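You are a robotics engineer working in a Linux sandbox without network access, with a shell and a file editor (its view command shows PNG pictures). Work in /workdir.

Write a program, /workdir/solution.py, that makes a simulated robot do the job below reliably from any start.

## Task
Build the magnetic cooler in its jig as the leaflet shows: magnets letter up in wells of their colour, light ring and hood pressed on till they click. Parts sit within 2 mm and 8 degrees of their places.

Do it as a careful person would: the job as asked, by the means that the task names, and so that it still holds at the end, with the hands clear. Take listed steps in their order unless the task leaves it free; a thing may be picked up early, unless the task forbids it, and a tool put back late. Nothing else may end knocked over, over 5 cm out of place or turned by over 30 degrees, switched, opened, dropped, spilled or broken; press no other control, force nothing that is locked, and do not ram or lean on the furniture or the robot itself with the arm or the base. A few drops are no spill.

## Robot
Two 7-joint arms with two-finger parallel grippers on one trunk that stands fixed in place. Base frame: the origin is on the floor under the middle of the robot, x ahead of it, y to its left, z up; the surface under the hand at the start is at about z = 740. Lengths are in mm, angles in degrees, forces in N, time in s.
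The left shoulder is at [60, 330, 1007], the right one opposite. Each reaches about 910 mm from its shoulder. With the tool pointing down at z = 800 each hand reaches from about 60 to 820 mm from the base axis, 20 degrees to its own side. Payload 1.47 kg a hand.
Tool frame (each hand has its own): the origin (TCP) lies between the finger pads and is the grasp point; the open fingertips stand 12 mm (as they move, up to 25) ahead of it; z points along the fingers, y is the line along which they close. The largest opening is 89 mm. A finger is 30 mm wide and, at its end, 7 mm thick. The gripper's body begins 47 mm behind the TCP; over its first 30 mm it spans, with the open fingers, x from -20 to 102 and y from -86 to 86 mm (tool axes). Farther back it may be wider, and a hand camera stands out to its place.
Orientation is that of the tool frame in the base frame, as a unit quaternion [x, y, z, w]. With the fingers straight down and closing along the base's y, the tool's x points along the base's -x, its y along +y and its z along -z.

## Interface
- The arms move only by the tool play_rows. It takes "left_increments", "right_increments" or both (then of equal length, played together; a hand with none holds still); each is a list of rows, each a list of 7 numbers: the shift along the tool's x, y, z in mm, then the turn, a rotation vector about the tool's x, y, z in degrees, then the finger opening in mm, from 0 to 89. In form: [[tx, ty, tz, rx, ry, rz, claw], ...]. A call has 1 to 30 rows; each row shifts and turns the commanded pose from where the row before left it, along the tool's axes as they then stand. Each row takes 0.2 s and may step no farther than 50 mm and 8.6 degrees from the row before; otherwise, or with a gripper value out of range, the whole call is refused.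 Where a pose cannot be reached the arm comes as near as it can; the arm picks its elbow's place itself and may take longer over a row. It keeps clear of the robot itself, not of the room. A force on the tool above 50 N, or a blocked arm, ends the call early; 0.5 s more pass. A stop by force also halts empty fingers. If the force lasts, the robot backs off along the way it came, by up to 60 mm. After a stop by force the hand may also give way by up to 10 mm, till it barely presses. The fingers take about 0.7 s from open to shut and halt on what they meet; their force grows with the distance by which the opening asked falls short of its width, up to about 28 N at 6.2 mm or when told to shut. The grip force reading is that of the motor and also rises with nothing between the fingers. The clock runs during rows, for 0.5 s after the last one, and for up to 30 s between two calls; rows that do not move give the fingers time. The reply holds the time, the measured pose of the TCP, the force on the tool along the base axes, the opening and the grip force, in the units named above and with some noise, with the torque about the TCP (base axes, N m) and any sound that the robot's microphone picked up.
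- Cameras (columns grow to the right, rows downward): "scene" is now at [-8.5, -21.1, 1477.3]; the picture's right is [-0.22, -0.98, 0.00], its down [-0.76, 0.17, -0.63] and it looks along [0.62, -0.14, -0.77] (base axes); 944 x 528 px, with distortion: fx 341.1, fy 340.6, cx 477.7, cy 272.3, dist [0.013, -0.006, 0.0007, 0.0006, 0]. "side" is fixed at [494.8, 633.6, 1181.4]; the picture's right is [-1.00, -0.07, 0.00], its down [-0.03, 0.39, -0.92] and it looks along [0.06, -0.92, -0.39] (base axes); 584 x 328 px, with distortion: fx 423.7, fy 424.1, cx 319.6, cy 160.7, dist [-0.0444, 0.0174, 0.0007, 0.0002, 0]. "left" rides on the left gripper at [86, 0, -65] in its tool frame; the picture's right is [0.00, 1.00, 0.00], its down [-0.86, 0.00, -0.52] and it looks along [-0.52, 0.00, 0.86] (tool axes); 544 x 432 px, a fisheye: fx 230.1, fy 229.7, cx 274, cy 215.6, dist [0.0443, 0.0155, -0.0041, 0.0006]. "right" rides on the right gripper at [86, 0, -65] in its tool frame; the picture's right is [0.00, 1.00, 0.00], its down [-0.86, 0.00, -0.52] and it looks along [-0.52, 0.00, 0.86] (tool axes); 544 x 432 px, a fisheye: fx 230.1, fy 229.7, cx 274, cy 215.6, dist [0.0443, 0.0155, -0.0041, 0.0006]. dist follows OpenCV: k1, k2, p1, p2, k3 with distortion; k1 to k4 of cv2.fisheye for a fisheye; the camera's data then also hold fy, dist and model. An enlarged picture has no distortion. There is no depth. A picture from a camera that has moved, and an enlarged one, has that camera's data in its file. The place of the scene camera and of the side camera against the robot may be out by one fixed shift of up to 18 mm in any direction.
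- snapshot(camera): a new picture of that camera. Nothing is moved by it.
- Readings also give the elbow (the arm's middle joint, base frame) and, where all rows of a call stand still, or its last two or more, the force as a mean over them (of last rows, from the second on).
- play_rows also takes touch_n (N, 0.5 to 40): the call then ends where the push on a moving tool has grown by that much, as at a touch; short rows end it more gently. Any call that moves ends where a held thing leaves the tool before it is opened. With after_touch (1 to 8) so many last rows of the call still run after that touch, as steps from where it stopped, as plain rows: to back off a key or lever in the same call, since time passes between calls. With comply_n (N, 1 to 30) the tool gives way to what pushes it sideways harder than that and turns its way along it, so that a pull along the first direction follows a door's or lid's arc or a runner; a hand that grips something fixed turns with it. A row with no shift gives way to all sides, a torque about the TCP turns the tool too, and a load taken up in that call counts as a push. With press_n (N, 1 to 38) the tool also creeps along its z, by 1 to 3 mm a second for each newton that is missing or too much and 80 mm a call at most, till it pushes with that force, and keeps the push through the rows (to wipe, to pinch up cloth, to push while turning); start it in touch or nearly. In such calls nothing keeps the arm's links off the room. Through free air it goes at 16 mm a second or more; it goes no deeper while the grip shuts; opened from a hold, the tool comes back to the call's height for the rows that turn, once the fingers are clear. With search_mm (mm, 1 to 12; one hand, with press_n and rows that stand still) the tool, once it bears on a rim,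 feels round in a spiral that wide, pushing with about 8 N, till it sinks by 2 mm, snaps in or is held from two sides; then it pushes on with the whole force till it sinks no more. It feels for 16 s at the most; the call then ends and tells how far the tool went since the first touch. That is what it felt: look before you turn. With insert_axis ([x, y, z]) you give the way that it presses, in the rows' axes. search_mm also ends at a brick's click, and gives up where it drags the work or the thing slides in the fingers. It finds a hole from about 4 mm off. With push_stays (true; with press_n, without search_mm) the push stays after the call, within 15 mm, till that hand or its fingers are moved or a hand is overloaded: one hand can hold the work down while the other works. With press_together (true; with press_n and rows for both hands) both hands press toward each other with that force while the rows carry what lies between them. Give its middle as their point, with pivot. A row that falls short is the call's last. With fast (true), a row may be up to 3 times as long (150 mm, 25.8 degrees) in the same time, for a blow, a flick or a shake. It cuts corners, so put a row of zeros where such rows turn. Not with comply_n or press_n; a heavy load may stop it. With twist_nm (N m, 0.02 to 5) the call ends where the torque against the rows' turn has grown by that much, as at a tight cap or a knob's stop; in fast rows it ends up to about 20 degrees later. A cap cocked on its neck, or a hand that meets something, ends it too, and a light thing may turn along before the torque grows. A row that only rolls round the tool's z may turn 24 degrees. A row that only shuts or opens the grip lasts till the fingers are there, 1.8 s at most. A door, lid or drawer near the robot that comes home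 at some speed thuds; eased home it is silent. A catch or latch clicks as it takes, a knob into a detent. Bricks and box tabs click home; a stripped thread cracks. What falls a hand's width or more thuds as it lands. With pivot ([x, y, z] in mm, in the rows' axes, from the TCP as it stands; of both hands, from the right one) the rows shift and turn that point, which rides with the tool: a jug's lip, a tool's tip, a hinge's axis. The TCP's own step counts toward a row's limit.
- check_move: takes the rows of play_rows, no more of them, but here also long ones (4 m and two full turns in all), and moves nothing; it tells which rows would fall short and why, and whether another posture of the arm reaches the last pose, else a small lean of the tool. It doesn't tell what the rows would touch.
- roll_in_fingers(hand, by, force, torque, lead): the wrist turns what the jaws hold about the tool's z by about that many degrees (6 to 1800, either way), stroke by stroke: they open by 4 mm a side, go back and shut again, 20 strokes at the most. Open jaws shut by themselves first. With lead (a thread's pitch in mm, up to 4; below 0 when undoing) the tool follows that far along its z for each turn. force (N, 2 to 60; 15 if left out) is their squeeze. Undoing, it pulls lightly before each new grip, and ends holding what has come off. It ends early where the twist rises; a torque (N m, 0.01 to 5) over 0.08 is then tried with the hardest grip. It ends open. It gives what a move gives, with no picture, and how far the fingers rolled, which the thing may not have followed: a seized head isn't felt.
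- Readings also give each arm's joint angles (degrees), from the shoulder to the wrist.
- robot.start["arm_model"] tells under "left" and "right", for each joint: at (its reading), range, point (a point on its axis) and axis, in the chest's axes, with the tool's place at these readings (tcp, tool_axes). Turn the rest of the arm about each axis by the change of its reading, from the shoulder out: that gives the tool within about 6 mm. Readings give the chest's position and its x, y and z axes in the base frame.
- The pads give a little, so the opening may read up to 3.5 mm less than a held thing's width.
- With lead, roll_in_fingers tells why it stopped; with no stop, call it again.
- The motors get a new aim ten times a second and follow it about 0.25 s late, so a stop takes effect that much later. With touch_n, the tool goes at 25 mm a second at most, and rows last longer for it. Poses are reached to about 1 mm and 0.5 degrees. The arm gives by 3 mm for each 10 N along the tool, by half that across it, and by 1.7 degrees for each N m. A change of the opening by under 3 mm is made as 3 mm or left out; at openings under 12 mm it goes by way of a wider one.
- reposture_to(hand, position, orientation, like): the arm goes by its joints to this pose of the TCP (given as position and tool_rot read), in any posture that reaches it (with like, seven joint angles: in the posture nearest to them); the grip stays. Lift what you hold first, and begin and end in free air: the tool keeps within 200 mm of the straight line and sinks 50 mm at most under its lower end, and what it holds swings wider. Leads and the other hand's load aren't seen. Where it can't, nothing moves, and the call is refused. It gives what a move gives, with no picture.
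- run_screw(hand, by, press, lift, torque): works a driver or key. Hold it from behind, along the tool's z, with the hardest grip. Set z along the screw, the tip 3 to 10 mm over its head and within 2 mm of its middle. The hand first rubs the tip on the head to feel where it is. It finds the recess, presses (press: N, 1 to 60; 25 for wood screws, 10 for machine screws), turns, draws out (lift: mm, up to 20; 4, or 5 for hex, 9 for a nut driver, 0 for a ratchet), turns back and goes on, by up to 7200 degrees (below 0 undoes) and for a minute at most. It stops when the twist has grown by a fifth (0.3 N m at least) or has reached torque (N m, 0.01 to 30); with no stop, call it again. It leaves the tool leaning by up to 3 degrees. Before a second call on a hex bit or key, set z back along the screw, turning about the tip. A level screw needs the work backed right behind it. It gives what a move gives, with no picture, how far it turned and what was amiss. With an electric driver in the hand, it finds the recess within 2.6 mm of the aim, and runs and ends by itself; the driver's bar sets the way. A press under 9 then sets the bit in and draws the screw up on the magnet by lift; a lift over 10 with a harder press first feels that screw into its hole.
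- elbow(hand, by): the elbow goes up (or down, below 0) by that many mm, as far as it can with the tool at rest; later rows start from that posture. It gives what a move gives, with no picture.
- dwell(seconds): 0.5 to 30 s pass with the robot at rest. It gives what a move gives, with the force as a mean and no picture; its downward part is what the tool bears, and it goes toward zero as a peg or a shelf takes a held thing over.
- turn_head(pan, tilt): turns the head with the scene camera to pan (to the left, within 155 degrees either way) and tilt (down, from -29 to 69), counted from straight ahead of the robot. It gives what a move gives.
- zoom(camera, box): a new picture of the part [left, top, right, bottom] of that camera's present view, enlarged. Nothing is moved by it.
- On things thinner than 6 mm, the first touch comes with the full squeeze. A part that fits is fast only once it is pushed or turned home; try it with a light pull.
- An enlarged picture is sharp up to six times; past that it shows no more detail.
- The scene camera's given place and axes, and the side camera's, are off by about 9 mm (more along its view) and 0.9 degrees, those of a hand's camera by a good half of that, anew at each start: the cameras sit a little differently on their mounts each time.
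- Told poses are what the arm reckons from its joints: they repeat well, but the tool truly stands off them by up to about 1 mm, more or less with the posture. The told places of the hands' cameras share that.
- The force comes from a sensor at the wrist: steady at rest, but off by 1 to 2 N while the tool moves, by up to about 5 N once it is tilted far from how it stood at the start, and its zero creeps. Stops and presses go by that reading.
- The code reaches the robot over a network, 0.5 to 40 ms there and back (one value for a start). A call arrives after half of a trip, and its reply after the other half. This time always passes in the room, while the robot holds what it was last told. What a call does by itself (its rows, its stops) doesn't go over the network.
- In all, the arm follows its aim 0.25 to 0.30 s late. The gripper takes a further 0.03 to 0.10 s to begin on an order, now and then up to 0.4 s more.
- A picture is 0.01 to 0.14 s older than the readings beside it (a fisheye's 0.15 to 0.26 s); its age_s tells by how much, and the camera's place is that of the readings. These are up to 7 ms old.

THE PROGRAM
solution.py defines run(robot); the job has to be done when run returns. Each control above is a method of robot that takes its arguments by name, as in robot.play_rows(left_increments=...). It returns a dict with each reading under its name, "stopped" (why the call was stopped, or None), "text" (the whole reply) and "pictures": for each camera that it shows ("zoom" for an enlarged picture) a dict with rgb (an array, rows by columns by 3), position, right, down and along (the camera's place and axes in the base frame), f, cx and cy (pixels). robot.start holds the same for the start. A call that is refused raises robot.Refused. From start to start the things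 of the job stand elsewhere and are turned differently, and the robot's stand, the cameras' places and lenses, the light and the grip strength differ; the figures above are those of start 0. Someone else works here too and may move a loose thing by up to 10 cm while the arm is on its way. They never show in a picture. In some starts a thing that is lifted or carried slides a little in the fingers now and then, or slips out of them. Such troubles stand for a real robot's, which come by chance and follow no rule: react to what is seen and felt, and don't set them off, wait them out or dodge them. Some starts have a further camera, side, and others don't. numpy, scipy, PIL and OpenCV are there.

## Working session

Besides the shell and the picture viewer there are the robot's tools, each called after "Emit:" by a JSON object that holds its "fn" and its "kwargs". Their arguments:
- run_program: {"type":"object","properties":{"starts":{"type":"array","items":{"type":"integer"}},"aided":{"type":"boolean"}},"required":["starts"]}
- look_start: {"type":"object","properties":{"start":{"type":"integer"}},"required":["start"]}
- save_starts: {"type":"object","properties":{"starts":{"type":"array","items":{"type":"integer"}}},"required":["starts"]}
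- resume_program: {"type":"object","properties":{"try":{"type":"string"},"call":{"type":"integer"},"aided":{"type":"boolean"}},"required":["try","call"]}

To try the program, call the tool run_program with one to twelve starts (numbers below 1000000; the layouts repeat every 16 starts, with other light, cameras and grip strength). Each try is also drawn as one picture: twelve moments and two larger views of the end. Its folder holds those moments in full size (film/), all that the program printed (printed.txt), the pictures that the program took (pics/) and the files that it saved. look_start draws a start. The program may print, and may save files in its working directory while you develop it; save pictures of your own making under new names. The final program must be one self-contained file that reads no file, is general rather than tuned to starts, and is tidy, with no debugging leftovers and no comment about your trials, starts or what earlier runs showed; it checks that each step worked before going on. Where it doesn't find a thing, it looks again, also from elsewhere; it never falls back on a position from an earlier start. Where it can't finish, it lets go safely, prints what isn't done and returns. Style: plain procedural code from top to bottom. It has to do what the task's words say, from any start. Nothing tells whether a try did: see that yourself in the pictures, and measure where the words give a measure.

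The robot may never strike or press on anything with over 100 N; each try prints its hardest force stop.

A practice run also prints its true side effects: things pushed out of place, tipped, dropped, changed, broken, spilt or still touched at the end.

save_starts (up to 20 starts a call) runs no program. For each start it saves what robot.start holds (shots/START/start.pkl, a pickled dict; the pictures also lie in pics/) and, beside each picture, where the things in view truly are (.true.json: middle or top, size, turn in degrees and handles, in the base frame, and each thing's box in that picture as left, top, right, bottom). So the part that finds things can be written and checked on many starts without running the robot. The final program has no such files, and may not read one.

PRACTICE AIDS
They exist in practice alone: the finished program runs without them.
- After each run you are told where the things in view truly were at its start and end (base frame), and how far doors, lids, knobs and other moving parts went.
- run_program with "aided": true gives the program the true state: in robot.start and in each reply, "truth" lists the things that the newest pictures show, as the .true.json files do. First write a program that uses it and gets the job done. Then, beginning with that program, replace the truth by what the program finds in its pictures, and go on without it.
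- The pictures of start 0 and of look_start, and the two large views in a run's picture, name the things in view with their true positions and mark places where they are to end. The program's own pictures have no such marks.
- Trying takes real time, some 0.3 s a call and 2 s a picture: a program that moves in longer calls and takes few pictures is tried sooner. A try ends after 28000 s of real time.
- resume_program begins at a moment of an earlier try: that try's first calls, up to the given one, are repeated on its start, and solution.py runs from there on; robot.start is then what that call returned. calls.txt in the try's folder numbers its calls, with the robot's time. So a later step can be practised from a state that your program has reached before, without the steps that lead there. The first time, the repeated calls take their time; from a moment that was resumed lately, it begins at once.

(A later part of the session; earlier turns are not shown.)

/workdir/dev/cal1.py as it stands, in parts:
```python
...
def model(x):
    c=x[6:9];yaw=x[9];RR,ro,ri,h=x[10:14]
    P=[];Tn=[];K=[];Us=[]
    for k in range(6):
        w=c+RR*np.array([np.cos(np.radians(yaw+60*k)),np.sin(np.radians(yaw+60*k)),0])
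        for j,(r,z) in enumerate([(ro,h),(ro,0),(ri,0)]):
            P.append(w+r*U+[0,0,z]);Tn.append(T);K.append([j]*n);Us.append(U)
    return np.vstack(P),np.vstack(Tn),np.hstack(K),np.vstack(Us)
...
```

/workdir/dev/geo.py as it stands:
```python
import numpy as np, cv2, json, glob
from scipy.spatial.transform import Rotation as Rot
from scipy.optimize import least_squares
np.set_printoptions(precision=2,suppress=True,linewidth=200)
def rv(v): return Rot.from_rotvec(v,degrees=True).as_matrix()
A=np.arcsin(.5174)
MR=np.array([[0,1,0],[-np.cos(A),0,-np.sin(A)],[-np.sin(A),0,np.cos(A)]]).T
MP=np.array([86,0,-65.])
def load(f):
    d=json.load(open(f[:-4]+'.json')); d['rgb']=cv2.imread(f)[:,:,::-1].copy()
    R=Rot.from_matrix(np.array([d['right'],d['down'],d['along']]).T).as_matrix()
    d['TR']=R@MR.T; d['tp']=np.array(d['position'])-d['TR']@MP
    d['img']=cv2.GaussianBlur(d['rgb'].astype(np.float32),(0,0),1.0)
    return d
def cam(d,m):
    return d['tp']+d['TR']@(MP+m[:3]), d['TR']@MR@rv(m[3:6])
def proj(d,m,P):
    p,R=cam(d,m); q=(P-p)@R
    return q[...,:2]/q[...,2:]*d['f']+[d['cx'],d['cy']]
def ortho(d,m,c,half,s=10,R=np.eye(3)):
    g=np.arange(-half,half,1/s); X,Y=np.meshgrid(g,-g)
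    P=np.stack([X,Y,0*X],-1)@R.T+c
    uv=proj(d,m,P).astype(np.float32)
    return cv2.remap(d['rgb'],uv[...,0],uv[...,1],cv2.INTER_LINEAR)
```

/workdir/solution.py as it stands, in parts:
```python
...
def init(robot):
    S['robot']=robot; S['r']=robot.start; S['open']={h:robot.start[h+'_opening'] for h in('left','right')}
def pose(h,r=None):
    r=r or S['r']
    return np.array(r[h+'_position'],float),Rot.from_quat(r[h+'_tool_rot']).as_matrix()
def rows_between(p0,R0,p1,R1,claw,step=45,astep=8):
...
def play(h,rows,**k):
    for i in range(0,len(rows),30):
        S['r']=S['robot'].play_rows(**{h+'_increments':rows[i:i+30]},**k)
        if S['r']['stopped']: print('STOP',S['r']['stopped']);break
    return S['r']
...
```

View /tmp/a.png

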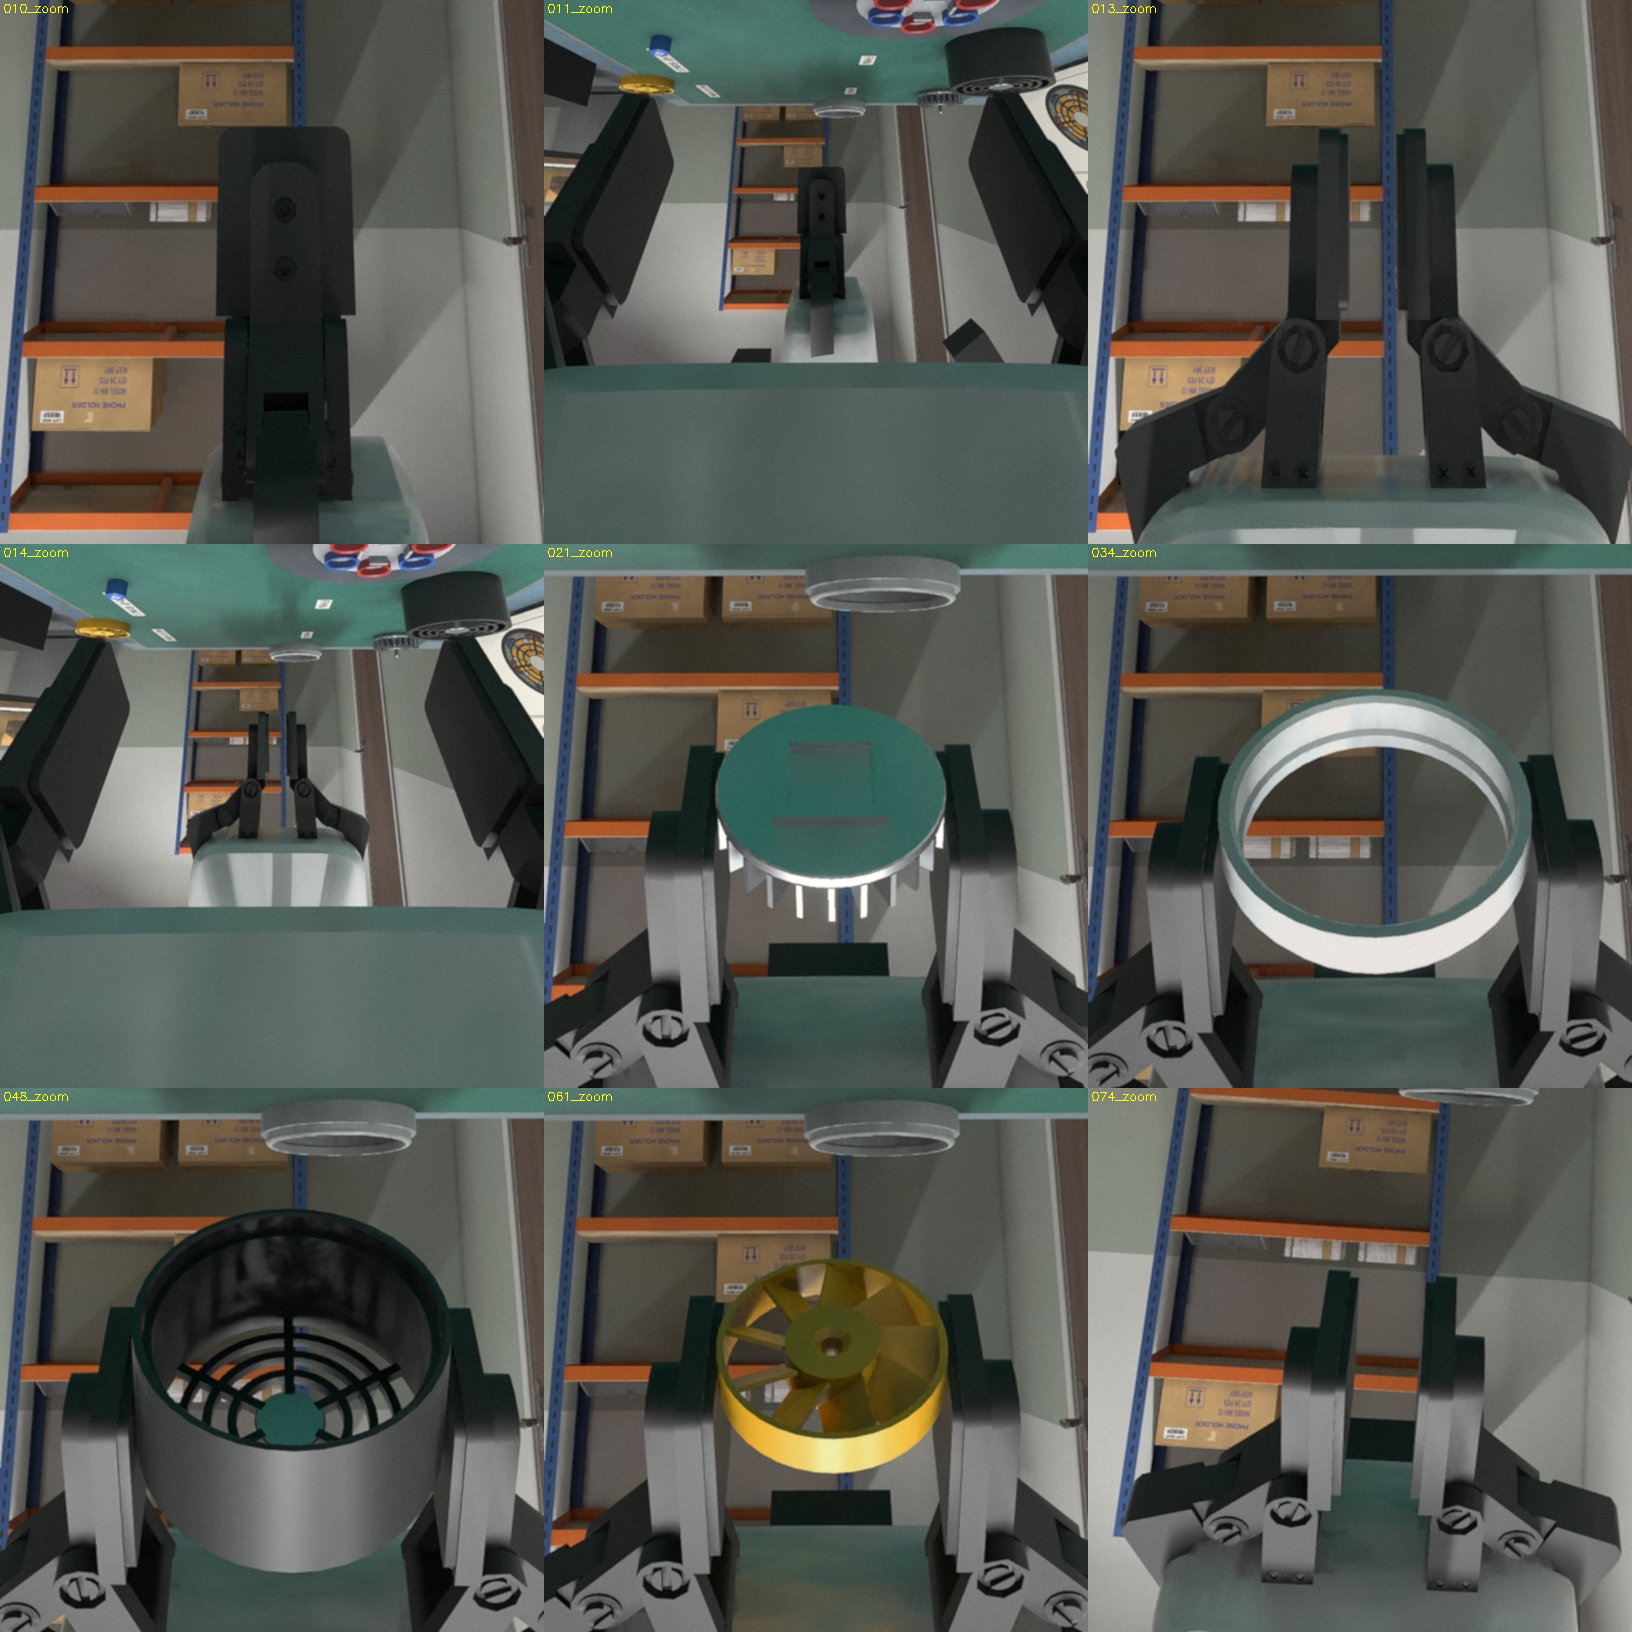

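```bash
mkdir -p /workdir/src; cd /workdir; cat > src/a_geometry.py <<'E'
"""Builds the magnetic cooler in its jig, in the order of the leaflet.

Lengths are in mm, angles in degrees and forces in N. A pose is a 4 x 4 matrix in the base frame.
Every part is modelled from tubes and boxes. The same model is fitted to the edges in the hand
cameras' pictures and is used to keep the fingers clear.
"""
import itertools

import cv2
import numpy as np
from scipy.spatial.transform import Rotation


# ---------------------------------------------------------------- poses

X, Y, Z = np.eye(3)


def shift(x=0.0, y=0.0, z=0.0):
    pose = np.eye(4)
    pose[:3, 3] = x, y, z
    return pose


def turn(vector):
    pose = np.eye(4)
    pose[:3, :3] = cv2.Rodrigues(np.radians(np.array(vector, float)))[0]
    return pose


def put_at(pose, point):
    pose = pose.copy()
    pose[:3, 3] = point
    return pose


def inverse(pose):
    back = np.eye(4)
    back[:3, :3] = pose[:3, :3].T
    back[:3, 3] = -pose[:3, 3] @ pose[:3, :3]
    return back


def to_world(pose, points):
    return points @ pose[:3, :3].T + pose[:3, 3]


def to_local(pose, points):
    return (points - pose[:3, 3]) @ pose[:3, :3]


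def nudged(pose, change):
    """The pose shifted by change[:3] and turned about its own origin by change[3:], in base axes."""
    return put_at(turn(change[3:6]) @ pose, pose[:3, 3] + change[:3])


def difference(pose, origin):
    """The change that nudges origin onto pose."""
    vector = Rotation.from_matrix(pose[:3, :3] @ origin[:3, :3].T).as_rotvec(degrees=True)
    return np.r_[pose[:3, 3] - origin[:3, 3], vector]


def length(vectors):
    return np.linalg.norm(vectors, axis=-1)


def unit(vectors):
    return vectors / np.maximum(length(vectors), 1e-9)[..., None]


def angle_between(a, b):
    return np.degrees(np.arccos(np.clip(unit(a) @ unit(b), -1, 1)))


def bearing(vector):
    return np.degrees(np.arctan2(vector[1], vector[0]))


def heading(angle):
    return np.array([np.cos(np.radians(angle)), np.sin(np.radians(angle)), 0])


def wrapped(angle, period=360):
    return (angle + period / 2) % period - period / 2


def swing(a, b):
    """The shortest turn, as a rotation vector, that takes direction a to direction b."""
    axis = np.cross(a, b)
    return unit(axis if length(axis) > 1e-9 else np.cross(a, [0.6, 0.8, 0])) * angle_between(a, b)


def tilt_of(pose):
    return angle_between(pose[:3, 2], Z)


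# ---------------------------------------------------------------- solids

def tube(inner, outer, low, high, middle=(0, 0), seen=True):
    return dict(round=True, inner=inner, half=np.array([outer, outer, (high - low) / 2]), seen=seen,
                pose=shift(middle[0], middle[1], (low + high) / 2))


def box(xs, ys, zs, yaw=0, seen=True):
    low, high = np.array([xs, ys, zs], float).T
    return dict(round=False, half=(high - low) / 2, seen=seen, pose=turn(yaw * Z) @ shift(*(low + high) / 2))


def square(half, low, high):
    return box((-half, half), (-half, half), (low, high))


def fence(inner, outer, half_length, low, high):
    return [box((inner, outer), (-half_length, half_length), (low, high), yaw) for yaw in (0, 90, 180, 270)]


def moved(solids, pose):
    return [dict(solid, pose=pose @ solid["pose"]) for solid in solids]


def gap(solids, points):
    """Distance of each point from the nearest solid, below zero inside."""
    least = np.full(points.shape[:-1], np.inf)
    for solid in solids:
        local = to_local(solid["pose"], points)
        beyond = np.abs(local) - solid["half"]
        if solid["round"]:
            radius = length(local[..., :2])
            beyond[..., 0] = radius - solid["half"][0]
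            beyond[..., 1] = solid["inner"] - radius if solid["inner"] else -1e6
        least = np.minimum(least, length(np.maximum(beyond, 0)) + np.minimum(beyond.max(-1), 0))
    return least


def hidden(solids, points, eye):
    """Whether a solid stands between each point and the eye."""
    rays = unit(eye - points) + 1e-9
    reach = length(eye - points)
    blocked = np.zeros(len(points), bool)
    for solid in solids:
        start, way = to_local(solid["pose"], points), rays @ solid["pose"][:3, :3]
        half = solid["half"] - 0.03
        middle, spread = -start / way, half / np.abs(way)
        if solid["round"]:
            flat = way[:, 0] ** 2 + way[:, 1] ** 2
            nearest = -(start[:, 0] * way[:, 0] + start[:, 1] * way[:, 1]) / flat
            miss = start[:, 0] ** 2 + start[:, 1] ** 2 - flat * nearest ** 2
            middle[:, :2] = nearest[:, None]
            spread[:, :2] = np.sqrt(np.maximum(half[0] ** 2 - miss, 0) / flat)[:, None]
        enter = np.maximum((middle - spread).max(1), 0)
        leave = np.minimum((middle + spread).min(1), reach)
        hit = enter < leave
        if solid["round"] and solid["inner"]:
            widest = miss + flat * np.maximum((enter - nearest) ** 2, (leave - nearest) ** 2)
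            hit &= widest > (solid["inner"] + 0.03) ** 2
        blocked |= hit
    return blocked


def edge_samples(solids, spacing):
    """Points along the true edges of a body, with the edges' directions."""
    samples = []
    for solid in solids:
        if not solid["seen"]:
            continue
        half, rows = solid["half"], []
        if solid["round"]:
            for radius, side in itertools.product({solid["inner"], half[0]} - {0}, (-1, 1)):
                for angle in np.linspace(0, 360, max(12, int(2 * np.pi * radius / spacing)), endpoint=False):
                    rows.append((radius * heading(angle) + side * half[2] * Z, heading(angle), Z))
        else:
            for (a, b, c), u, v in itertools.product(((X, Y, Z), (Y, Z, X), (Z, X, Y)), (-1, 1), (-1, 1)):
                count = int(2 * half @ c / spacing + 0.3)
                rows += [(half * (u * a + v * b + ((2 * i + 1) / count - 1) * c), a, b) for i in range(count)]
        rows = np.array(rows) @ solid["pose"][:3, :3].T
        rows[:, 0] += solid["pose"][:3, 3]
        samples.append(rows)
    points, a, b = np.concatenate(samples).transpose(1, 0, 2)
    shown = [solid for solid in solids if solid["seen"]]
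    filled = sum(gap(shown, points + 0.05 * (u * a + v * b)) < 0 for u in (-1, 1) for v in (-1, 1))
    corner = filled % 2 == 1
    return points[corner], np.cross(a, b)[corner]


def body(solids, height=0.0, spacing=1.5, **facts):
    """A model whose origin is half its height above the level from which the solids are given."""
    solids = moved(solids, shift(z=-height / 2))
    points, tangents = edge_samples(solids, spacing)
    return dict(solids=solids, points=points, tangents=tangents, height=height, spacing=spacing, **facts)


def outline(model, pose, eye, others=()):
    """The edges and contours of a model that show from the eye, in the model's own frame."""
    near = to_local(pose, eye)
    points, tangents = [model["points"]], [model["tangents"]]
    for solid in model["solids"]:
        radius, _, half = solid["half"]
        away = near - solid["pose"][:3, 3]
        if solid["round"] and solid["seen"] and half > 2 and length(away[:2]) > radius + 0.2 * abs(away[2]):
            levels = np.arange(1 - half, half - 0.5, model["spacing"])[:, None] * Z
            for side in (-1, 1):
                angle = bearing(away) + side * np.degrees(np.arccos(radius / length(away[:2])))
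                points.append(solid["pose"][:3, 3] + radius * heading(angle) + levels)
                tangents.append(np.tile(Z, (len(levels), 1)))
    points, tangents = np.concatenate(points), np.concatenate(tangents)
    shown = ~hidden(model["solids"], points, near) & (np.abs((unit(near - points) * tangents).sum(1)) < 0.97)
    shown[shown] = ~hidden(others, to_world(pose, points[shown]), eye)
    return points[shown], tangents[shown]

E
cat > dev/meas.py <<'E'
exec(open('/workdir/src/a_geometry.py').read())
import geo,glob
from geo import load,proj,cam
from scipy.optimize import least_squares
m14=np.load('/workdir/dev/m14.npy')[:6]
def edges(d,m,model,pose,rng,others=()):
    P,T=outline(model,pose,cam(d,m)[0],others)
    uv=proj(d,m,to_world(pose,P));t=unit(proj(d,m,to_world(pose,P+.1*T))-uv);n=t[:,::-1]*[1,-1]
    s=np.arange(-rng,rng+.01,.25);q=(uv[:,None]+s[None,:,None]*n[:,None]).astype(np.float32)
    pr=cv2.remap(d['img'],q[...,0],q[...,1],cv2.INTER_CUBIC)
    g=np.linalg.norm(pr[:,4:]-pr[:,:-4],axis=2);k=g.argmax(1);o=s[2:-2][k];ok=(g.max(1)>3)&(k>0)&(k<g.shape[1]-1)
    return P[ok],(uv+o[:,None]*n)[ok],n[ok]
def fit(ds,m,model,pose,rngs=(14,10,7,5,3,3,2)):
    for rng in rngs:
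        E=[edges(d,m,model,pose,rng) for d in ds]
        r=least_squares(lambda x:np.hstack([((proj(d,m,to_world(nudged(pose,x),P))-q)*n).sum(1) for d,(P,q,n) in zip(ds,E)]+[x*[.1,.1,1,1,1,1]*rng/2]),np.zeros(6),loss='cauchy',f_scale=rng/4)
        pose=nudged(pose,r.x)
    print(pose[:3,3],tilt_of(pose),bearing(pose[:3,0]),np.median(np.abs(r.fun)))
    return pose
def show(d,m,model,pose,size=800):
    P,T=outline(model,pose,cam(d,m)[0]);uv=proj(d,m,to_world(pose,P))
    lo=uv.min(0)-10;s=size/(np.ptp(uv,axis=0).max()+20)
    im=cv2.warpAffine((255*(d['rgb']/255)**.7).astype(np.uint8),np.array([[s,0,-lo[0]*s],[0,s,-lo[1]*s]]),(size,size),flags=cv2.INTER_CUBIC)
    for u in (uv-lo)*s: cv2.circle(im,tuple(np.round(u*8).astype(int)),10,(255,0,255),-1,cv2.LINE_AA,3)
    return im[:,:,::-1]
def L(run,n): return load(glob.glob(f'/workdir/runs/{run:03d}_*/pics/{n:03d}_zoom.png')[0])
E
cat > dev/m2.py <<'E'
from meas import *
ring=body([tube(27.4,30,0,8),tube(26,28,8,11.3),tube(26,27.3,11.3,12)],12)
sink=body(fence(7.8,11,11,0,2)+[tube(0,22,2,4),tube(0,7,4,13),tube(0,2,13,20)]+[box((7,22),(-.5,.5),(4,12),a) for a in range(0,360,15)],21,2)
fan=body([tube(20.5,22,0,8),tube(2.25,9,0,8),tube(9,20.5,.5,6,seen=False)],8)
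hood=body([tube(26.5,30,0,28),tube(0,6.5,26,28)]+[tube(r-.9,r+.9,26,28) for r in(11,16,21)]+[box((6.5,26.5),(-.9,.9),(26,28),a) for a in range(0,360,60)],28,2)
block=body([square(9,0,10)]+fence(7.8,9,9,10,12),12,1)
ims=[]
def held(d,depth,w,H,yaw=0):
    tip=25.1-55+np.sqrt(55**2-(w/2-9)**2)
    return put_at(turn((bearing(d['TR'][:,0])+yaw)*Z),d['tp']+d['TR']@[0,0,tip+depth-H/2+1.5])
for n,mod,depth,w,yaw in[(69,sink,5,44,0),(86,ring,2,60,0),(104,hood,12,60,90),(122,fan,2,44,0),(138,block,5,18,0)]:
    d=L(5,n);p=fit([d],m14,mod,held(d,depth,w,mod['height'],yaw),(6,4,3,3,2,2));print(p[:3,3]-held(d,depth,w,mod['height'])[:3,3]);ims.append(show(d,m14,mod,p,660))
shell=body([tube(0,30,-4,0),tube(30.3,50,-12,0)]+[tube(6.3,7.6,0,4,19*heading(a)) for a in range(0,360,60)]+fence(9.3,10.8,4,0,4),0)
d=L(5,34);p=fit([d],m14,shell,put_at(turn(-90*Z),[525.04,-80.56,762.27]),(4,3,2));ims.append(show(d,m14,shell,p,660))
cv2.imwrite('/tmp/a.png',np.vstack([np.hstack(ims[:3]),np.hstack(ims[3:])]))
E
cd dev; python3 m2.py
```

```text
[ 598.77 -325.16  880.97] 0.0790152610975745 124.8773295281368 0.2616855920097523
[-0.52 -0.37  0.68]
[ 500.8  -388.88  881.08] 0.8953705374195303 143.77947551333082 0.4877695040529286
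[ 0.87 -0.95 -1.23]
[ 591.51 -169.36  878.68] 0.24575426536605297 -127.40051616859672 0.4515323724159621
[-0.47  0.01 -0.4 ]
[ 328.02 -268.46  878.2 ] 0.47726611341225056 148.32883580135172 0.27132849890046923
[-0.5  -0.39  0.47]
[439.98 -61.34 872.65] 2.2730184165969485 163.9600780268862 0.2941722863387727
[ 1.41 -1.14 -1.65]
[524.96 -80.6  762.17] 0.22891158787775345 -89.99421423679469 0.4501230588215722
```

View /tmp/a.png

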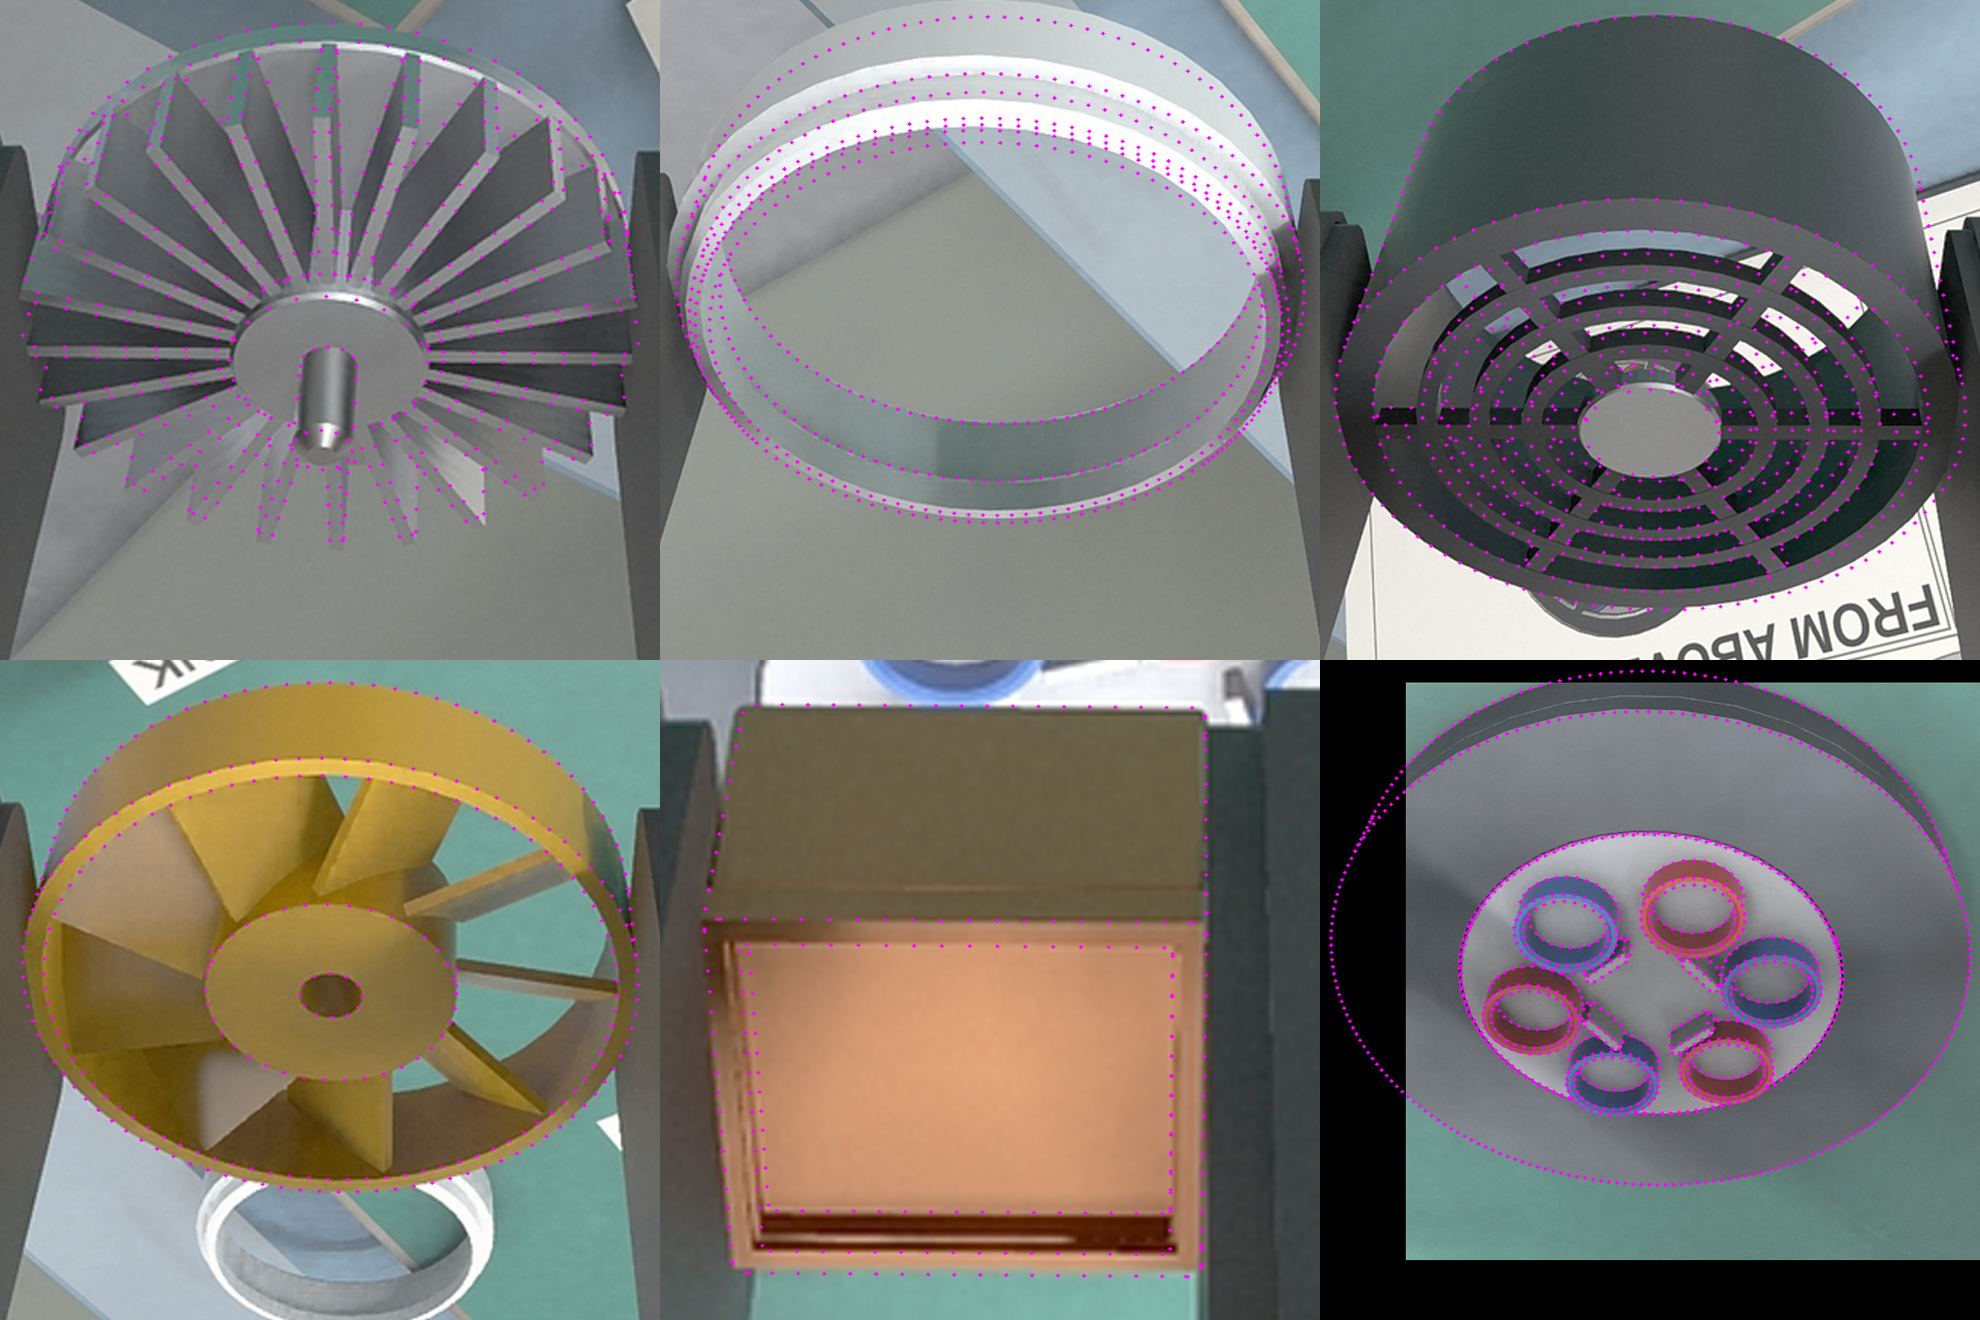

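```bash
cd /workdir; python3 - <<'E'
import json,glob
for f in glob.glob('shots/1/pics/*.true.json'):
    for t in json.load(open(f))['things']:
        if 'leaflet' in t['name']: print(t)
E
cat > src/c_robot.py <<'E'

# ---------------------------------------------------------------- the hands

HANDS = ("left", "right")
DOWN = turn(180 * Y)
WIDE = 88.0
cell = {}


class Trouble(Exception):
    """A step that didn't work."""


def other(hand):
    return HANDS[hand == "left"]


def tip_reach(opening):
    """How far the fingertips stand ahead of the TCP; the fingers swing on links of 55 mm."""
    return np.sqrt(55 ** 2 - (opening / 2 - 9) ** 2) - 29.9


def finger_solids(opening):
    tip, inner = tip_reach(opening), opening / 2
    return [box(xs, (inner + ys[0], inner + ys[1]), (tip - zs[1], tip - zs[0]), yaw)
            for yaw in (0, 180)
            for xs, ys, zs in (((-15, 15), (0, 7), (0, 43)), ((-8, 8), (7, 13), (8, 43)),
                               ((-15, 15), (3, 22), (43, 75)), ((-8, 8), (22, 42), (52, 75)))]


def hand_points(opening):
    """Points all over the fingers, and points round the gripper's body, its camera and the wrist."""
    def grid(xs, ys, zs):
        return np.array(list(itertools.product(xs, ys, zs)), float)

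    tip, inner = tip_reach(opening), opening / 2
    finger = np.concatenate([grid(np.linspace(-15, 15, 11), inner + np.array([0, 3.5, 7]), tip - np.array([0, 3, 6, 10])),
                             grid((-15, -7, 0, 7, 15), (inner, inner + 7), tip - np.arange(14, 44, 4)),
                             grid((-8, 0, 8), [inner + 13], tip - np.arange(8, 44, 5)),
                             grid((-15, 0, 15), (inner + 3, inner + 22), (tip - 43, tip - 55)),
                             grid((-8, 8), [inner + 40], [tip - 54])])
    bulk = np.concatenate([grid((-20, 0, 20), np.linspace(-1, 1, 7) * max(inner + 44, 62), (-42, -75)),
                           grid((-39, 0, 39), (-52, 0, 52), (-75, -100, -130)),
                           grid((50, 78, 104), (-18, 18), (-55, -80, -105)),
                           grid((-50, 0, 50), (-50, 0, 50), (-160, -200, -250, -300))])
    return np.concatenate([finger, finger * [1, -1, 1]]), bulk


def measured(hand):
    pose = shift(*cell["reply"][hand + "_position"])
    pose[:3, :3] = Rotation.from_quat(cell["reply"][hand + "_tool_rot"]).as_matrix()
    return pose


def opening_of(hand):
    return cell["reply"][hand + "_opening"]


def force_on(hand):
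    return np.array(cell["reply"][hand + "_force"])


def attitude(hand, pose):
    """The tool's spin and lean. At a spin of 0 or 360 its camera faces the shoulder and the wrist is at its end."""
    lean = swing(-Z, pose[:3, 2])
    yaw = bearing(-(turn(-lean) @ pose)[:3, 0])
    return (yaw - bearing(pose[:3, 3] - cell["shoulder"][hand])) % 360, lean


def tool_pose(hand, point, spin, lean=(0, 0, 0)):
    yaw = spin + bearing(point - cell["shoulder"][hand])
    return put_at(turn(lean) @ turn(yaw * Z) @ DOWN, point)


def spare_reach(hand, pose):
    """How much farther the arm could stretch at this pose."""
    wrist = to_local(pose, cell["shoulder"][hand]) + 247 * Z
    return 648 - np.hypot(length(wrist[:2]) - 76, wrist[2])


def between(hand, start, goal, step, turn_step):
    """Poses on the straight way to the goal; the spin goes the way round that the wrist allows."""
    (spin, lean), (last_spin, last_lean) = attitude(hand, start), attitude(hand, goal)
    change = difference(goal, start)
    sweep = last_spin - spin if length(change[3:]) > 5 or length(change[:3]) > 60 else wrapped(last_spin - spin)
    round_shoulder = bearing(goal[:3, 3] - cell["shoulder"][hand]) - bearing(start[:3, 3] - cell["shoulder"][hand])
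    turning = 1.15 * abs(sweep + round_shoulder) + 0.5 * abs(round_shoulder) + length(last_lean - lean)
    count = int(max(length(change[:3]) / step, turning / turn_step)) + 1
    return [tool_pose(hand, start[:3, 3] + share * change[:3], spin + share * sweep, lean + share * (last_lean - lean))
            for share in np.arange(1, count + 1) / count]


def rows_through(hand, goals, step, turn_step):
    poses = [cell["aim"][hand]]
    for goal in goals:
        poses += between(hand, poses[-1], goal, step, turn_step)
    rows = [[*difference(inverse(a) @ b, np.eye(4)).tolist(), float(cell["claw"][hand])]
            for a, b in zip(poses, poses[1:])]
    return rows, poses


def can_follow(hand, goals):
    rows, _ = rows_through(hand, goals, 200, 45)
    try:
        return "would fall short" not in cell["robot"].check_move(**{hand + "_increments": rows})["text"]
    except cell["robot"].Refused:
        return False


def go(hand, *goals, step=45.0, claw=None, touch=None):
    """Moves through the goals. With a touch force it tells whether it met something on its way."""
    if claw is not None:
        cell["claw"][hand] = claw
    rows, poses = rows_through(hand, goals, step, 8.3)
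    options = dict(touch_n=touch) if touch else {}
    for first in range(0, len(rows), 30):
        reply = cell["robot"].play_rows(**{hand + "_increments": rows[first:first + 30]}, **options)
        cell["reply"] = reply
        cell["clicked"] |= "click" in reply["text"]
        aim, here = poses[min(first + 30, len(rows))], measured(hand)
        if touch and reply["stopped"] and "as much as was asked" in reply["stopped"]:
            way = unit(aim[:3, 3] - poses[first][:3, 3])
            nearest = min(poses, key=lambda pose: length(difference(here, pose)))
            cell["aim"][hand] = shift(*way * (way @ difference(here, nearest)[:3])) @ nearest
            return True
        error = difference(here, aim)
        if reply["stopped"] or length(error[:3]) > 4 or length(error[3:]) > 2:
            cell["aim"][hand] = here
            raise Trouble(f"the {hand} arm didn't get to its goal ({reply['stopped'] or 'it fell short'})")
        # The aim is never told, so it is kept in step with what the arm reports.
        cell["aim"][hand] = nudged(aim, 0.15 * error)
    return False


def set_fingers(hand, claw):
    cell["claw"][hand] = claw
    row = [0, 0, 0, 0, 0, 0, float(claw)]
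    cell["reply"] = cell["robot"].play_rows(**{hand + "_increments": [row, row]})


def reposture(hand, pose):
    """Takes the empty hand to a pose high in the air, with the elbow up."""
    side = 1 if hand == "left" else -1
    like = [-side * bearing(pose[:3, 3] - cell["shoulder"][hand]), 0, 0, 115, 0, 70,
            side * (attitude(hand, pose)[0] - 180)]
    cell["reply"] = cell["robot"].reposture_to(hand=hand, position=pose[:3, 3].tolist(), like=[float(a) for a in like],
                                               orientation=Rotation.from_matrix(pose[:3, :3]).as_quat().tolist())
    cell["aim"][hand] = measured(hand)


def rest_pose(hand, spin):
    side = 1 if hand == "left" else -1
    return tool_pose(hand, cell["shoulder"][hand] + [400, side * 130, 10], spin)


# ---------------------------------------------------------------- pictures

def camera_pose(data):
    pose = shift(*data["position"])
    pose[:3, :3] = Rotation.from_matrix(np.array([data["right"], data["down"], data["along"]]).T).as_matrix()
    return pose


NOMINAL_MOUNT = camera_pose(dict(position=(86, 0, -65), right=Y, down=(-0.8557, 0, -0.5174), along=(-0.5174, 0, 0.8557)))


def picture_of(data, hand=None):
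    """A picture with its camera's pose, its colour gradients and what stands in front of the lens."""
    rgb = np.asarray(data["rgb"], np.float32)
    smooth = cv2.GaussianBlur(rgb, (0, 0), 1.1)
    slopes = [cv2.Sobel(smooth, cv2.CV_32F, 1 - axis, axis, scale=1 / 8) for axis in (0, 1)]
    grain = max(np.median(np.hypot(length(slopes[0]), length(slopes[1]))[::3, ::3]), 0.3)
    picture = dict(rgb=rgb, slopes=slopes, grain=grain, f=data["f"], middle=np.array([data["cx"], data["cy"]]),
                   pose=camera_pose(data), fingers=[])
    if hand:
        tool = picture["pose"] @ inverse(NOMINAL_MOUNT)
        solids = finger_solids(opening_of(hand)) + [box((-20, 22), (-70, 70), (-80, -44))]
        picture.update(tool=tool, pose=tool @ cell["mount"][hand], fingers=moved(solids, tool))
    return picture


def project(picture, points):
    local = to_local(picture["pose"], points)
    return picture["f"] * local[..., :2] / np.maximum(local[..., 2:], 1) + picture["middle"]


def sample(image, pixels):
    pixels = np.clip(pixels, -9999, 9999).astype(np.float32)
    return cv2.remap(image, pixels[..., 0], pixels[..., 1], cv2.INTER_LINEAR)


def in_frame(picture, pixels, border=3):
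    return ((pixels > border) & (pixels < np.array(picture["rgb"].shape[1::-1]) - 1 - border)).all(-1)


def photograph(hand, point, radius):
    """An enlarged picture, from a hand's camera, of a ball of that radius round the point."""
    lens = cell["lens"][hand]
    local = to_local(measured(hand) @ cell["mount"][hand], point)
    half = max(radius * length(local) / local[2] ** 2, 0.2)
    sides = local[:2] / local[2] + half * np.array([[-1, 0], [0, -1], [1, 0], [0, 1]])
    angles = np.arctan(length(sides))
    bent = angles * np.polyval([*lens["dist"][::-1], 1], angles ** 2)
    pixels = lens["f"] * unit(sides) * bent[:, None] + [lens["cx"], lens["cy"]]
    size = np.array(np.shape(lens["rgb"])[1::-1])
    low = np.clip(np.floor([pixels[0, 0], pixels[1, 1]]), 0, size - 40)
    high = np.clip(np.ceil([pixels[2, 0], pixels[3, 1]]), low + 40, size)
    reply = cell["robot"].zoom(camera=hand, box=[int(value) for value in (*low, *high)])
    return picture_of(reply["pictures"]["zoom"], hand)


# ---------------------------------------------------------------- fitting models to pictures

def traced(picture, model, pose, others):
    """The model's visible edge points, and the edges' normals in the picture."""
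    points, tangents = outline(model, pose, picture["pose"][:3, 3], [*others, *picture["fingers"]])
    pixels = project(picture, to_world(pose, points))
    along = unit(project(picture, to_world(pose, points + 0.1 * tangents)) - pixels)
    inside = in_frame(picture, pixels)
    return points[inside], along[inside, ::-1] * [1, -1]


def edges_across(picture, pixels, normals, reach):
    """Offsets and weights of the edges that cross each normal within so many pixels."""
    steps = np.arange(-np.ceil(reach), np.ceil(reach) + 1)
    lines = pixels[:, None] + steps[:, None] * normals[:, None]
    along = normals[:, ::-1] * [-1, 1]
    dx, dy = (sum(sample(slope, lines + k * along[:, None]) for k in (-2.5, 0, 2.5)) / 3 for slope in picture["slopes"])
    across, askew = (length(dx * way[:, None, :1] + dy * way[:, None, 1:]) for way in (normals, along))
    before, peak, after = across[:, :-2], across[:, 1:-1], across[:, 2:]
    found = (peak > before) & (peak >= after) & (peak > 2.5 * askew[:, 1:-1])
    offsets = steps[1:-1] + found * 0.5 * (after - before) / np.maximum(2 * peak - before - after, 1e-6)
    return offsets, found * np.clip(peak / picture["grain"] / 2.5 - 0.5, 0, 1)


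def settle(scene, doubts, widths):
    """Finds the numbers with which scene(numbers) lies on the pictures' edges.

    The scene is a list of (picture, model, pose, other solids). Each number is expected within its doubt of zero.
    Edges attract over each of the widths in turn. Returns the numbers and the share of the outline that was seen.
    """
    numbers, doubts = np.zeros(len(doubts)), np.array(doubts, float)
    for width in widths:
        views = scene(numbers)
        varied = [scene(numbers + 0.01 * row) for row in np.eye(len(numbers))]
        terms = []
        for index, (picture, model, pose, others) in enumerate(views):
            points, normals = traced(picture, model, pose, others)
            if len(points) < 5:
                continue
            pixels = project(picture, to_world(pose, points))
            moves = [project(view[index][0], to_world(view[index][2], points)) - pixels for view in varied]
            spread = max(width * picture["f"] / to_local(picture["pose"], pose[:3, 3])[2], 0.8)
            terms.append(((np.array(moves) * normals).sum(-1).T / 0.01, spread,
                          *edges_across(picture, pixels, normals, 3.5 * spread + 2)))
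        if not terms:
            return numbers, 0.0
        change = np.zeros(len(numbers))
        for _ in range(8):
            matrix, pull, seen = np.diag(1 / doubts ** 2), -numbers / doubts ** 2, []
            for slope, spread, offsets, weights in terms:
                near = weights * np.exp(-0.5 * ((offsets - (slope @ change)[:, None]) / spread) ** 2)
                total = near.sum(1) + 1e-9
                # Neighbouring edge points share their errors, so several count as one.
                trust = total / (total + 0.15) / spread ** 2 / 2
                matrix += (slope.T * trust) @ slope
                pull += (slope.T * trust) @ ((near * offsets).sum(1) / total)
                seen.append(near.max(1))
            change = np.linalg.solve(matrix, pull)
        numbers = numbers + change
    return numbers, np.concatenate(seen).mean()


def refine(model, pictures, pose, doubts=(5, 5, 5, 20, 20, 20), others=(), widths=(0.6, 0.4, 0.25, 0.15, 0.12)):
    """The pose nearby that fits the pictures best, and the share of the outline that was seen."""
    change, seen = settle(lambda c: [(picture, model, nudged(pose, c), others) for picture in pictures], doubts, widths)
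    return nudged(pose, change), seen


def edge_field(picture, blur):
    """Edge strength, levelled, as a complex number that points at twice the angle of the edge's normal."""
    slope = picture["slopes"][0] + 1j * picture["slopes"][1]
    energy = (np.abs(slope) ** 2).sum(-1)
    field = (slope ** 2).sum(-1) / (cv2.dilate(energy, np.ones((5, 5))) + (3 * picture["grain"]) ** 2)
    return (cv2.GaussianBlur(field.real, (0, 0), blur) + 1j * cv2.GaussianBlur(field.imag, (0, 0), blur)).astype(np.complex64)


def best_fit(model, pictures, guesses, doubts=(5, 5, 5, 20, 20, 20), others=(), tries=4):
    """Tries every guess, a pose with its shifts, and refines the most promising ones."""
    fields = [edge_field(picture, 0.45 * picture["f"] / to_local(picture["pose"], guesses[0][0][:3, 3])[2])
              for picture in pictures]
    ranked = []
    for pose, shifts in guesses:
        scores = np.zeros(len(shifts))
        for picture, field in zip(pictures, fields):
            points, normals = traced(picture, model, shift(z=shifts[:, 2].max()) @ pose, others)
            some = np.linspace(0, len(points) - 1, min(len(points), 120)).astype(int)
            pixels = np.rint(project(picture, to_world(pose, points[some]) + shifts[:, None])).astype(int)
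            found = field[pixels[..., 1].clip(0, field.shape[0] - 1), pixels[..., 0].clip(0, field.shape[1] - 1)]
            scores += (found @ ((normals[some] @ [1, -1j]) ** 2).astype(np.complex64)).real / (len(some) + 10)
        for _ in range(tries if len(guesses) < tries else 1):
            best = scores.argmax()
            ranked.append((scores[best], shift(*shifts[best]) @ pose))
            scores[length(shifts - shifts[best]) < 1.6] = -1
    ranked.sort(key=lambda entry: -entry[0])
    return max((refine(model, pictures, pose, doubts, others) for _, pose in ranked[:tries]), key=lambda fit: fit[1])


def lattice(reach, step, levels=(0,)):
    ticks = np.arange(-round(reach / step), round(reach / step) + 1) * step
    return np.array([p for p in itertools.product(ticks, ticks, levels) if np.hypot(p[0], p[1]) <= reach + step / 2])

E
cat > src/b_parts.py <<'E'

# ---------------------------------------------------------------- the parts

WELLS = [19 * heading(angle) for angle in range(0, 360, 60)]
SHELL = body([tube(0, 30, -4, 0), tube(30.3, 50, -12, 0, seen=False), *fence(9.3, 10.8, 4, 0, 4),
              *[tube(6.3, 7.6, 0, 4, well) for well in WELLS]])
E
cat > dev/e5.py <<'E'

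def run(robot):
    import time,pickle
    st=robot.start
    cell.update(robot=robot,reply=st,clicked=False,lens={h:st['pictures'][h] for h in HANDS},mount={h:NOMINAL_MOUNT for h in HANDS},claw={h:WIDE for h in HANDS})
    cell['shoulder']={h:np.array(st['chest position'])+np.array(st['arm_model'][h]['point'][0])@np.array(st['chest axes']) for h in HANDS}
    cell['aim']={h:measured(h) for h in HANDS}
    reposture('left',rest_pose('left',90));reposture('right',rest_pose('right',270))
    print(cell['reply']['time'],cell['reply']['left_joint angles'],cell['reply']['right_joint angles'])
    T={t['name']:t for t in st['truth']}
    h='right'
    def look(P,spin,x,z,rad,lean=0):
        P=np.array(P,float)
        go(h,tool_pose(h,P,spin)@turn(lean*Y)@shift(-x,0,-z))
        return photograph(h,P,rad)
    P=T['cooler shell']['centre']
    print(robot.check_move(right_increments=rows_through(h,[tool_pose(h,np.array(P)+100*Z,200)],200,45)[0])['text'])
    for a in[(320,0,60),(320,80,120),(230,0,60),(140,0,60),(140,70,80),(230,70,110)]: look(P,*a,34)
    top=tool_pose(h,np.array(P)+(tip_reach(WIDE)+5)*Z,230)
    go(h,shift(z=40)@top,top);print(go(h,shift(z=-10)@top,step=1,touch=2),measured(h)[:3,3]-tip_reach(opening_of(h))*Z)
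    go(h,shift(z=60)@top)
    for n,rad in[('heat sink',28),('light ring',35),('grille hood',38),('ring fan',26),('copper block',15),('cooling tile',15),('disc magnet',15)]:
        P=T[n]['centre'] if n!='disc magnet' else [385,-103,757]
        for a in[(290,86,70),(290,0,60),(200,0,60)]: look(P,*a,rad)
        look(P,290,-10,65,rad,-25)
        go(h,shift(z=30)@cell['aim'][h])
E
cat src/a_*.py src/b_*.py src/c_*.py dev/e5.py > solution.py
```

```text
{'name': 'cooler leaflet', 'centre': [804.0, -20.0, 873.0], 'size': [420.0, 193.0, 265.0], 'yaw': -78.0, 'tilt': 0, 'foot_top_z': [740.0, 1005.0], 'box': [-1, 45, 229, 265]}
{'name': 'cooler leaflet', 'centre': [804.0, -20.0, 873.0], 'size': [420.0, 193.0, 265.0], 'yaw': -78.0, 'tilt': 0, 'foot_top_z': [740.0, 1005.0], 'box': [305, 43, 523, 226]}
{'name': 'cooler leaflet', 'centre': [804.0, -20.0, 873.0], 'size': [420.0, 193.0, 265.0], 'yaw': -78.0, 'tilt': 0, 'foot_top_z': [740.0, 1005.0], 'box': [340, 229, 555, 422]}
{'name': 'cooler leaflet', 'centre': [804.0, -20.0, 873.0], 'size': [420.0, 193.0, 265.0], 'yaw': -78.0, 'tilt': 0, 'foot_top_z': [740.0, 1005.0], 'box': [151, 227, 384, 367]}
```

Emit:
{"fn": "run_program", "kwargs": {"starts": [2], "aided": true}}

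```text
start 2: the program ran to its end; ended at 104 s after 81 calls; force stops 0; side effects: none; picture: runs/008_start2/film.png
truly, at the start (base frame, mm): disc magnet middle [546.0, 44.0, 757.0], turned 60.0 degrees; disc magnet middle [585.0, 215.0, 757.0], turned 63.0 degrees; disc magnet middle [385.0, -103.0, 757.0], turned 51.0 degrees; disc magnet middle [470.0, 169.0, 758.0], turned 92.0 degrees; disc magnet middle [367.0, -51.0, 757.0], turned -178.0 degrees; disc magnet middle [475.0, 267.0, 757.0], turned -163.0 degrees; copper block middle [551.0, 137.0, 758.0], turned -106.0 degrees; cooling tile middle [555.0, 100.0, 762.0], turned -90.0 degrees; heat sink middle [447.0, -300.0, 762.0], turned 178.0 degrees; ring fan middle [486.0, -169.0, 756.0], turned 48.0 degrees; light ring middle [357.0, -199.0, 758.0], turned -127.0 degrees; grille hood middle [548.0, -316.0, 766.0], turned 70.0 degrees; cooler shell middle [525.0, -30.0, 764.0], turned -90.0 degrees; cooler pallet middle [485.0, -30.0, 752.0], turned -90.0 degrees; green-sealed box middle [598.0, 435.0, 807.0], turned -90.0 degrees; red-sealed box middle [656.0, 433.0, 807.0], turned -90.0 degrees
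truly, at the end (base frame, mm): disc magnet middle [546.0, 44.0, 757.0], turned 60.0 degrees; disc magnet middle [585.0, 215.0, 757.0], turned 63.0 degrees; disc magnet middle [385.0, -103.0, 757.0], turned 51.0 degrees; disc magnet middle [470.0, 169.0, 758.0], turned 92.0 degrees; disc magnet middle [367.0, -51.0, 757.0], turned -178.0 degrees; disc magnet middle [475.0, 267.0, 757.0], turned -163.0 degrees; copper block middle [551.0, 137.0, 758.0], turned -106.0 degrees; cooling tile middle [555.0, 100.0, 762.0], turned -90.0 degrees; heat sink middle [447.0, -300.0, 762.0], turned 178.0 degrees; ring fan middle [486.0, -169.0, 756.0], turned 48.0 degrees; light ring middle [357.0, -199.0, 758.0], turned -127.0 degrees; grille hood middle [548.0, -316.0, 766.0], turned 70.0 degrees; cooler pallet middle [485.0, -30.0, 752.0], turned -90.0 degrees; cooler shell middle [525.0, -30.0, 764.0], turned -90.0 degrees; green-sealed box middle [598.0, 435.0, 807.0], turned -90.0 degrees; red-sealed box middle [656.0, 433.0, 807.0], turned -90.0 degrees
4.8 [-16.3, -10.9, -1.6, 120.2, -0.3, 70.7, -89.7] [-16.3, -10.9, -1.5, 120.4, -0.4, 70.6, -89.7]
every row is in reach
True [525.7        -29.8        763.89107238]
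```

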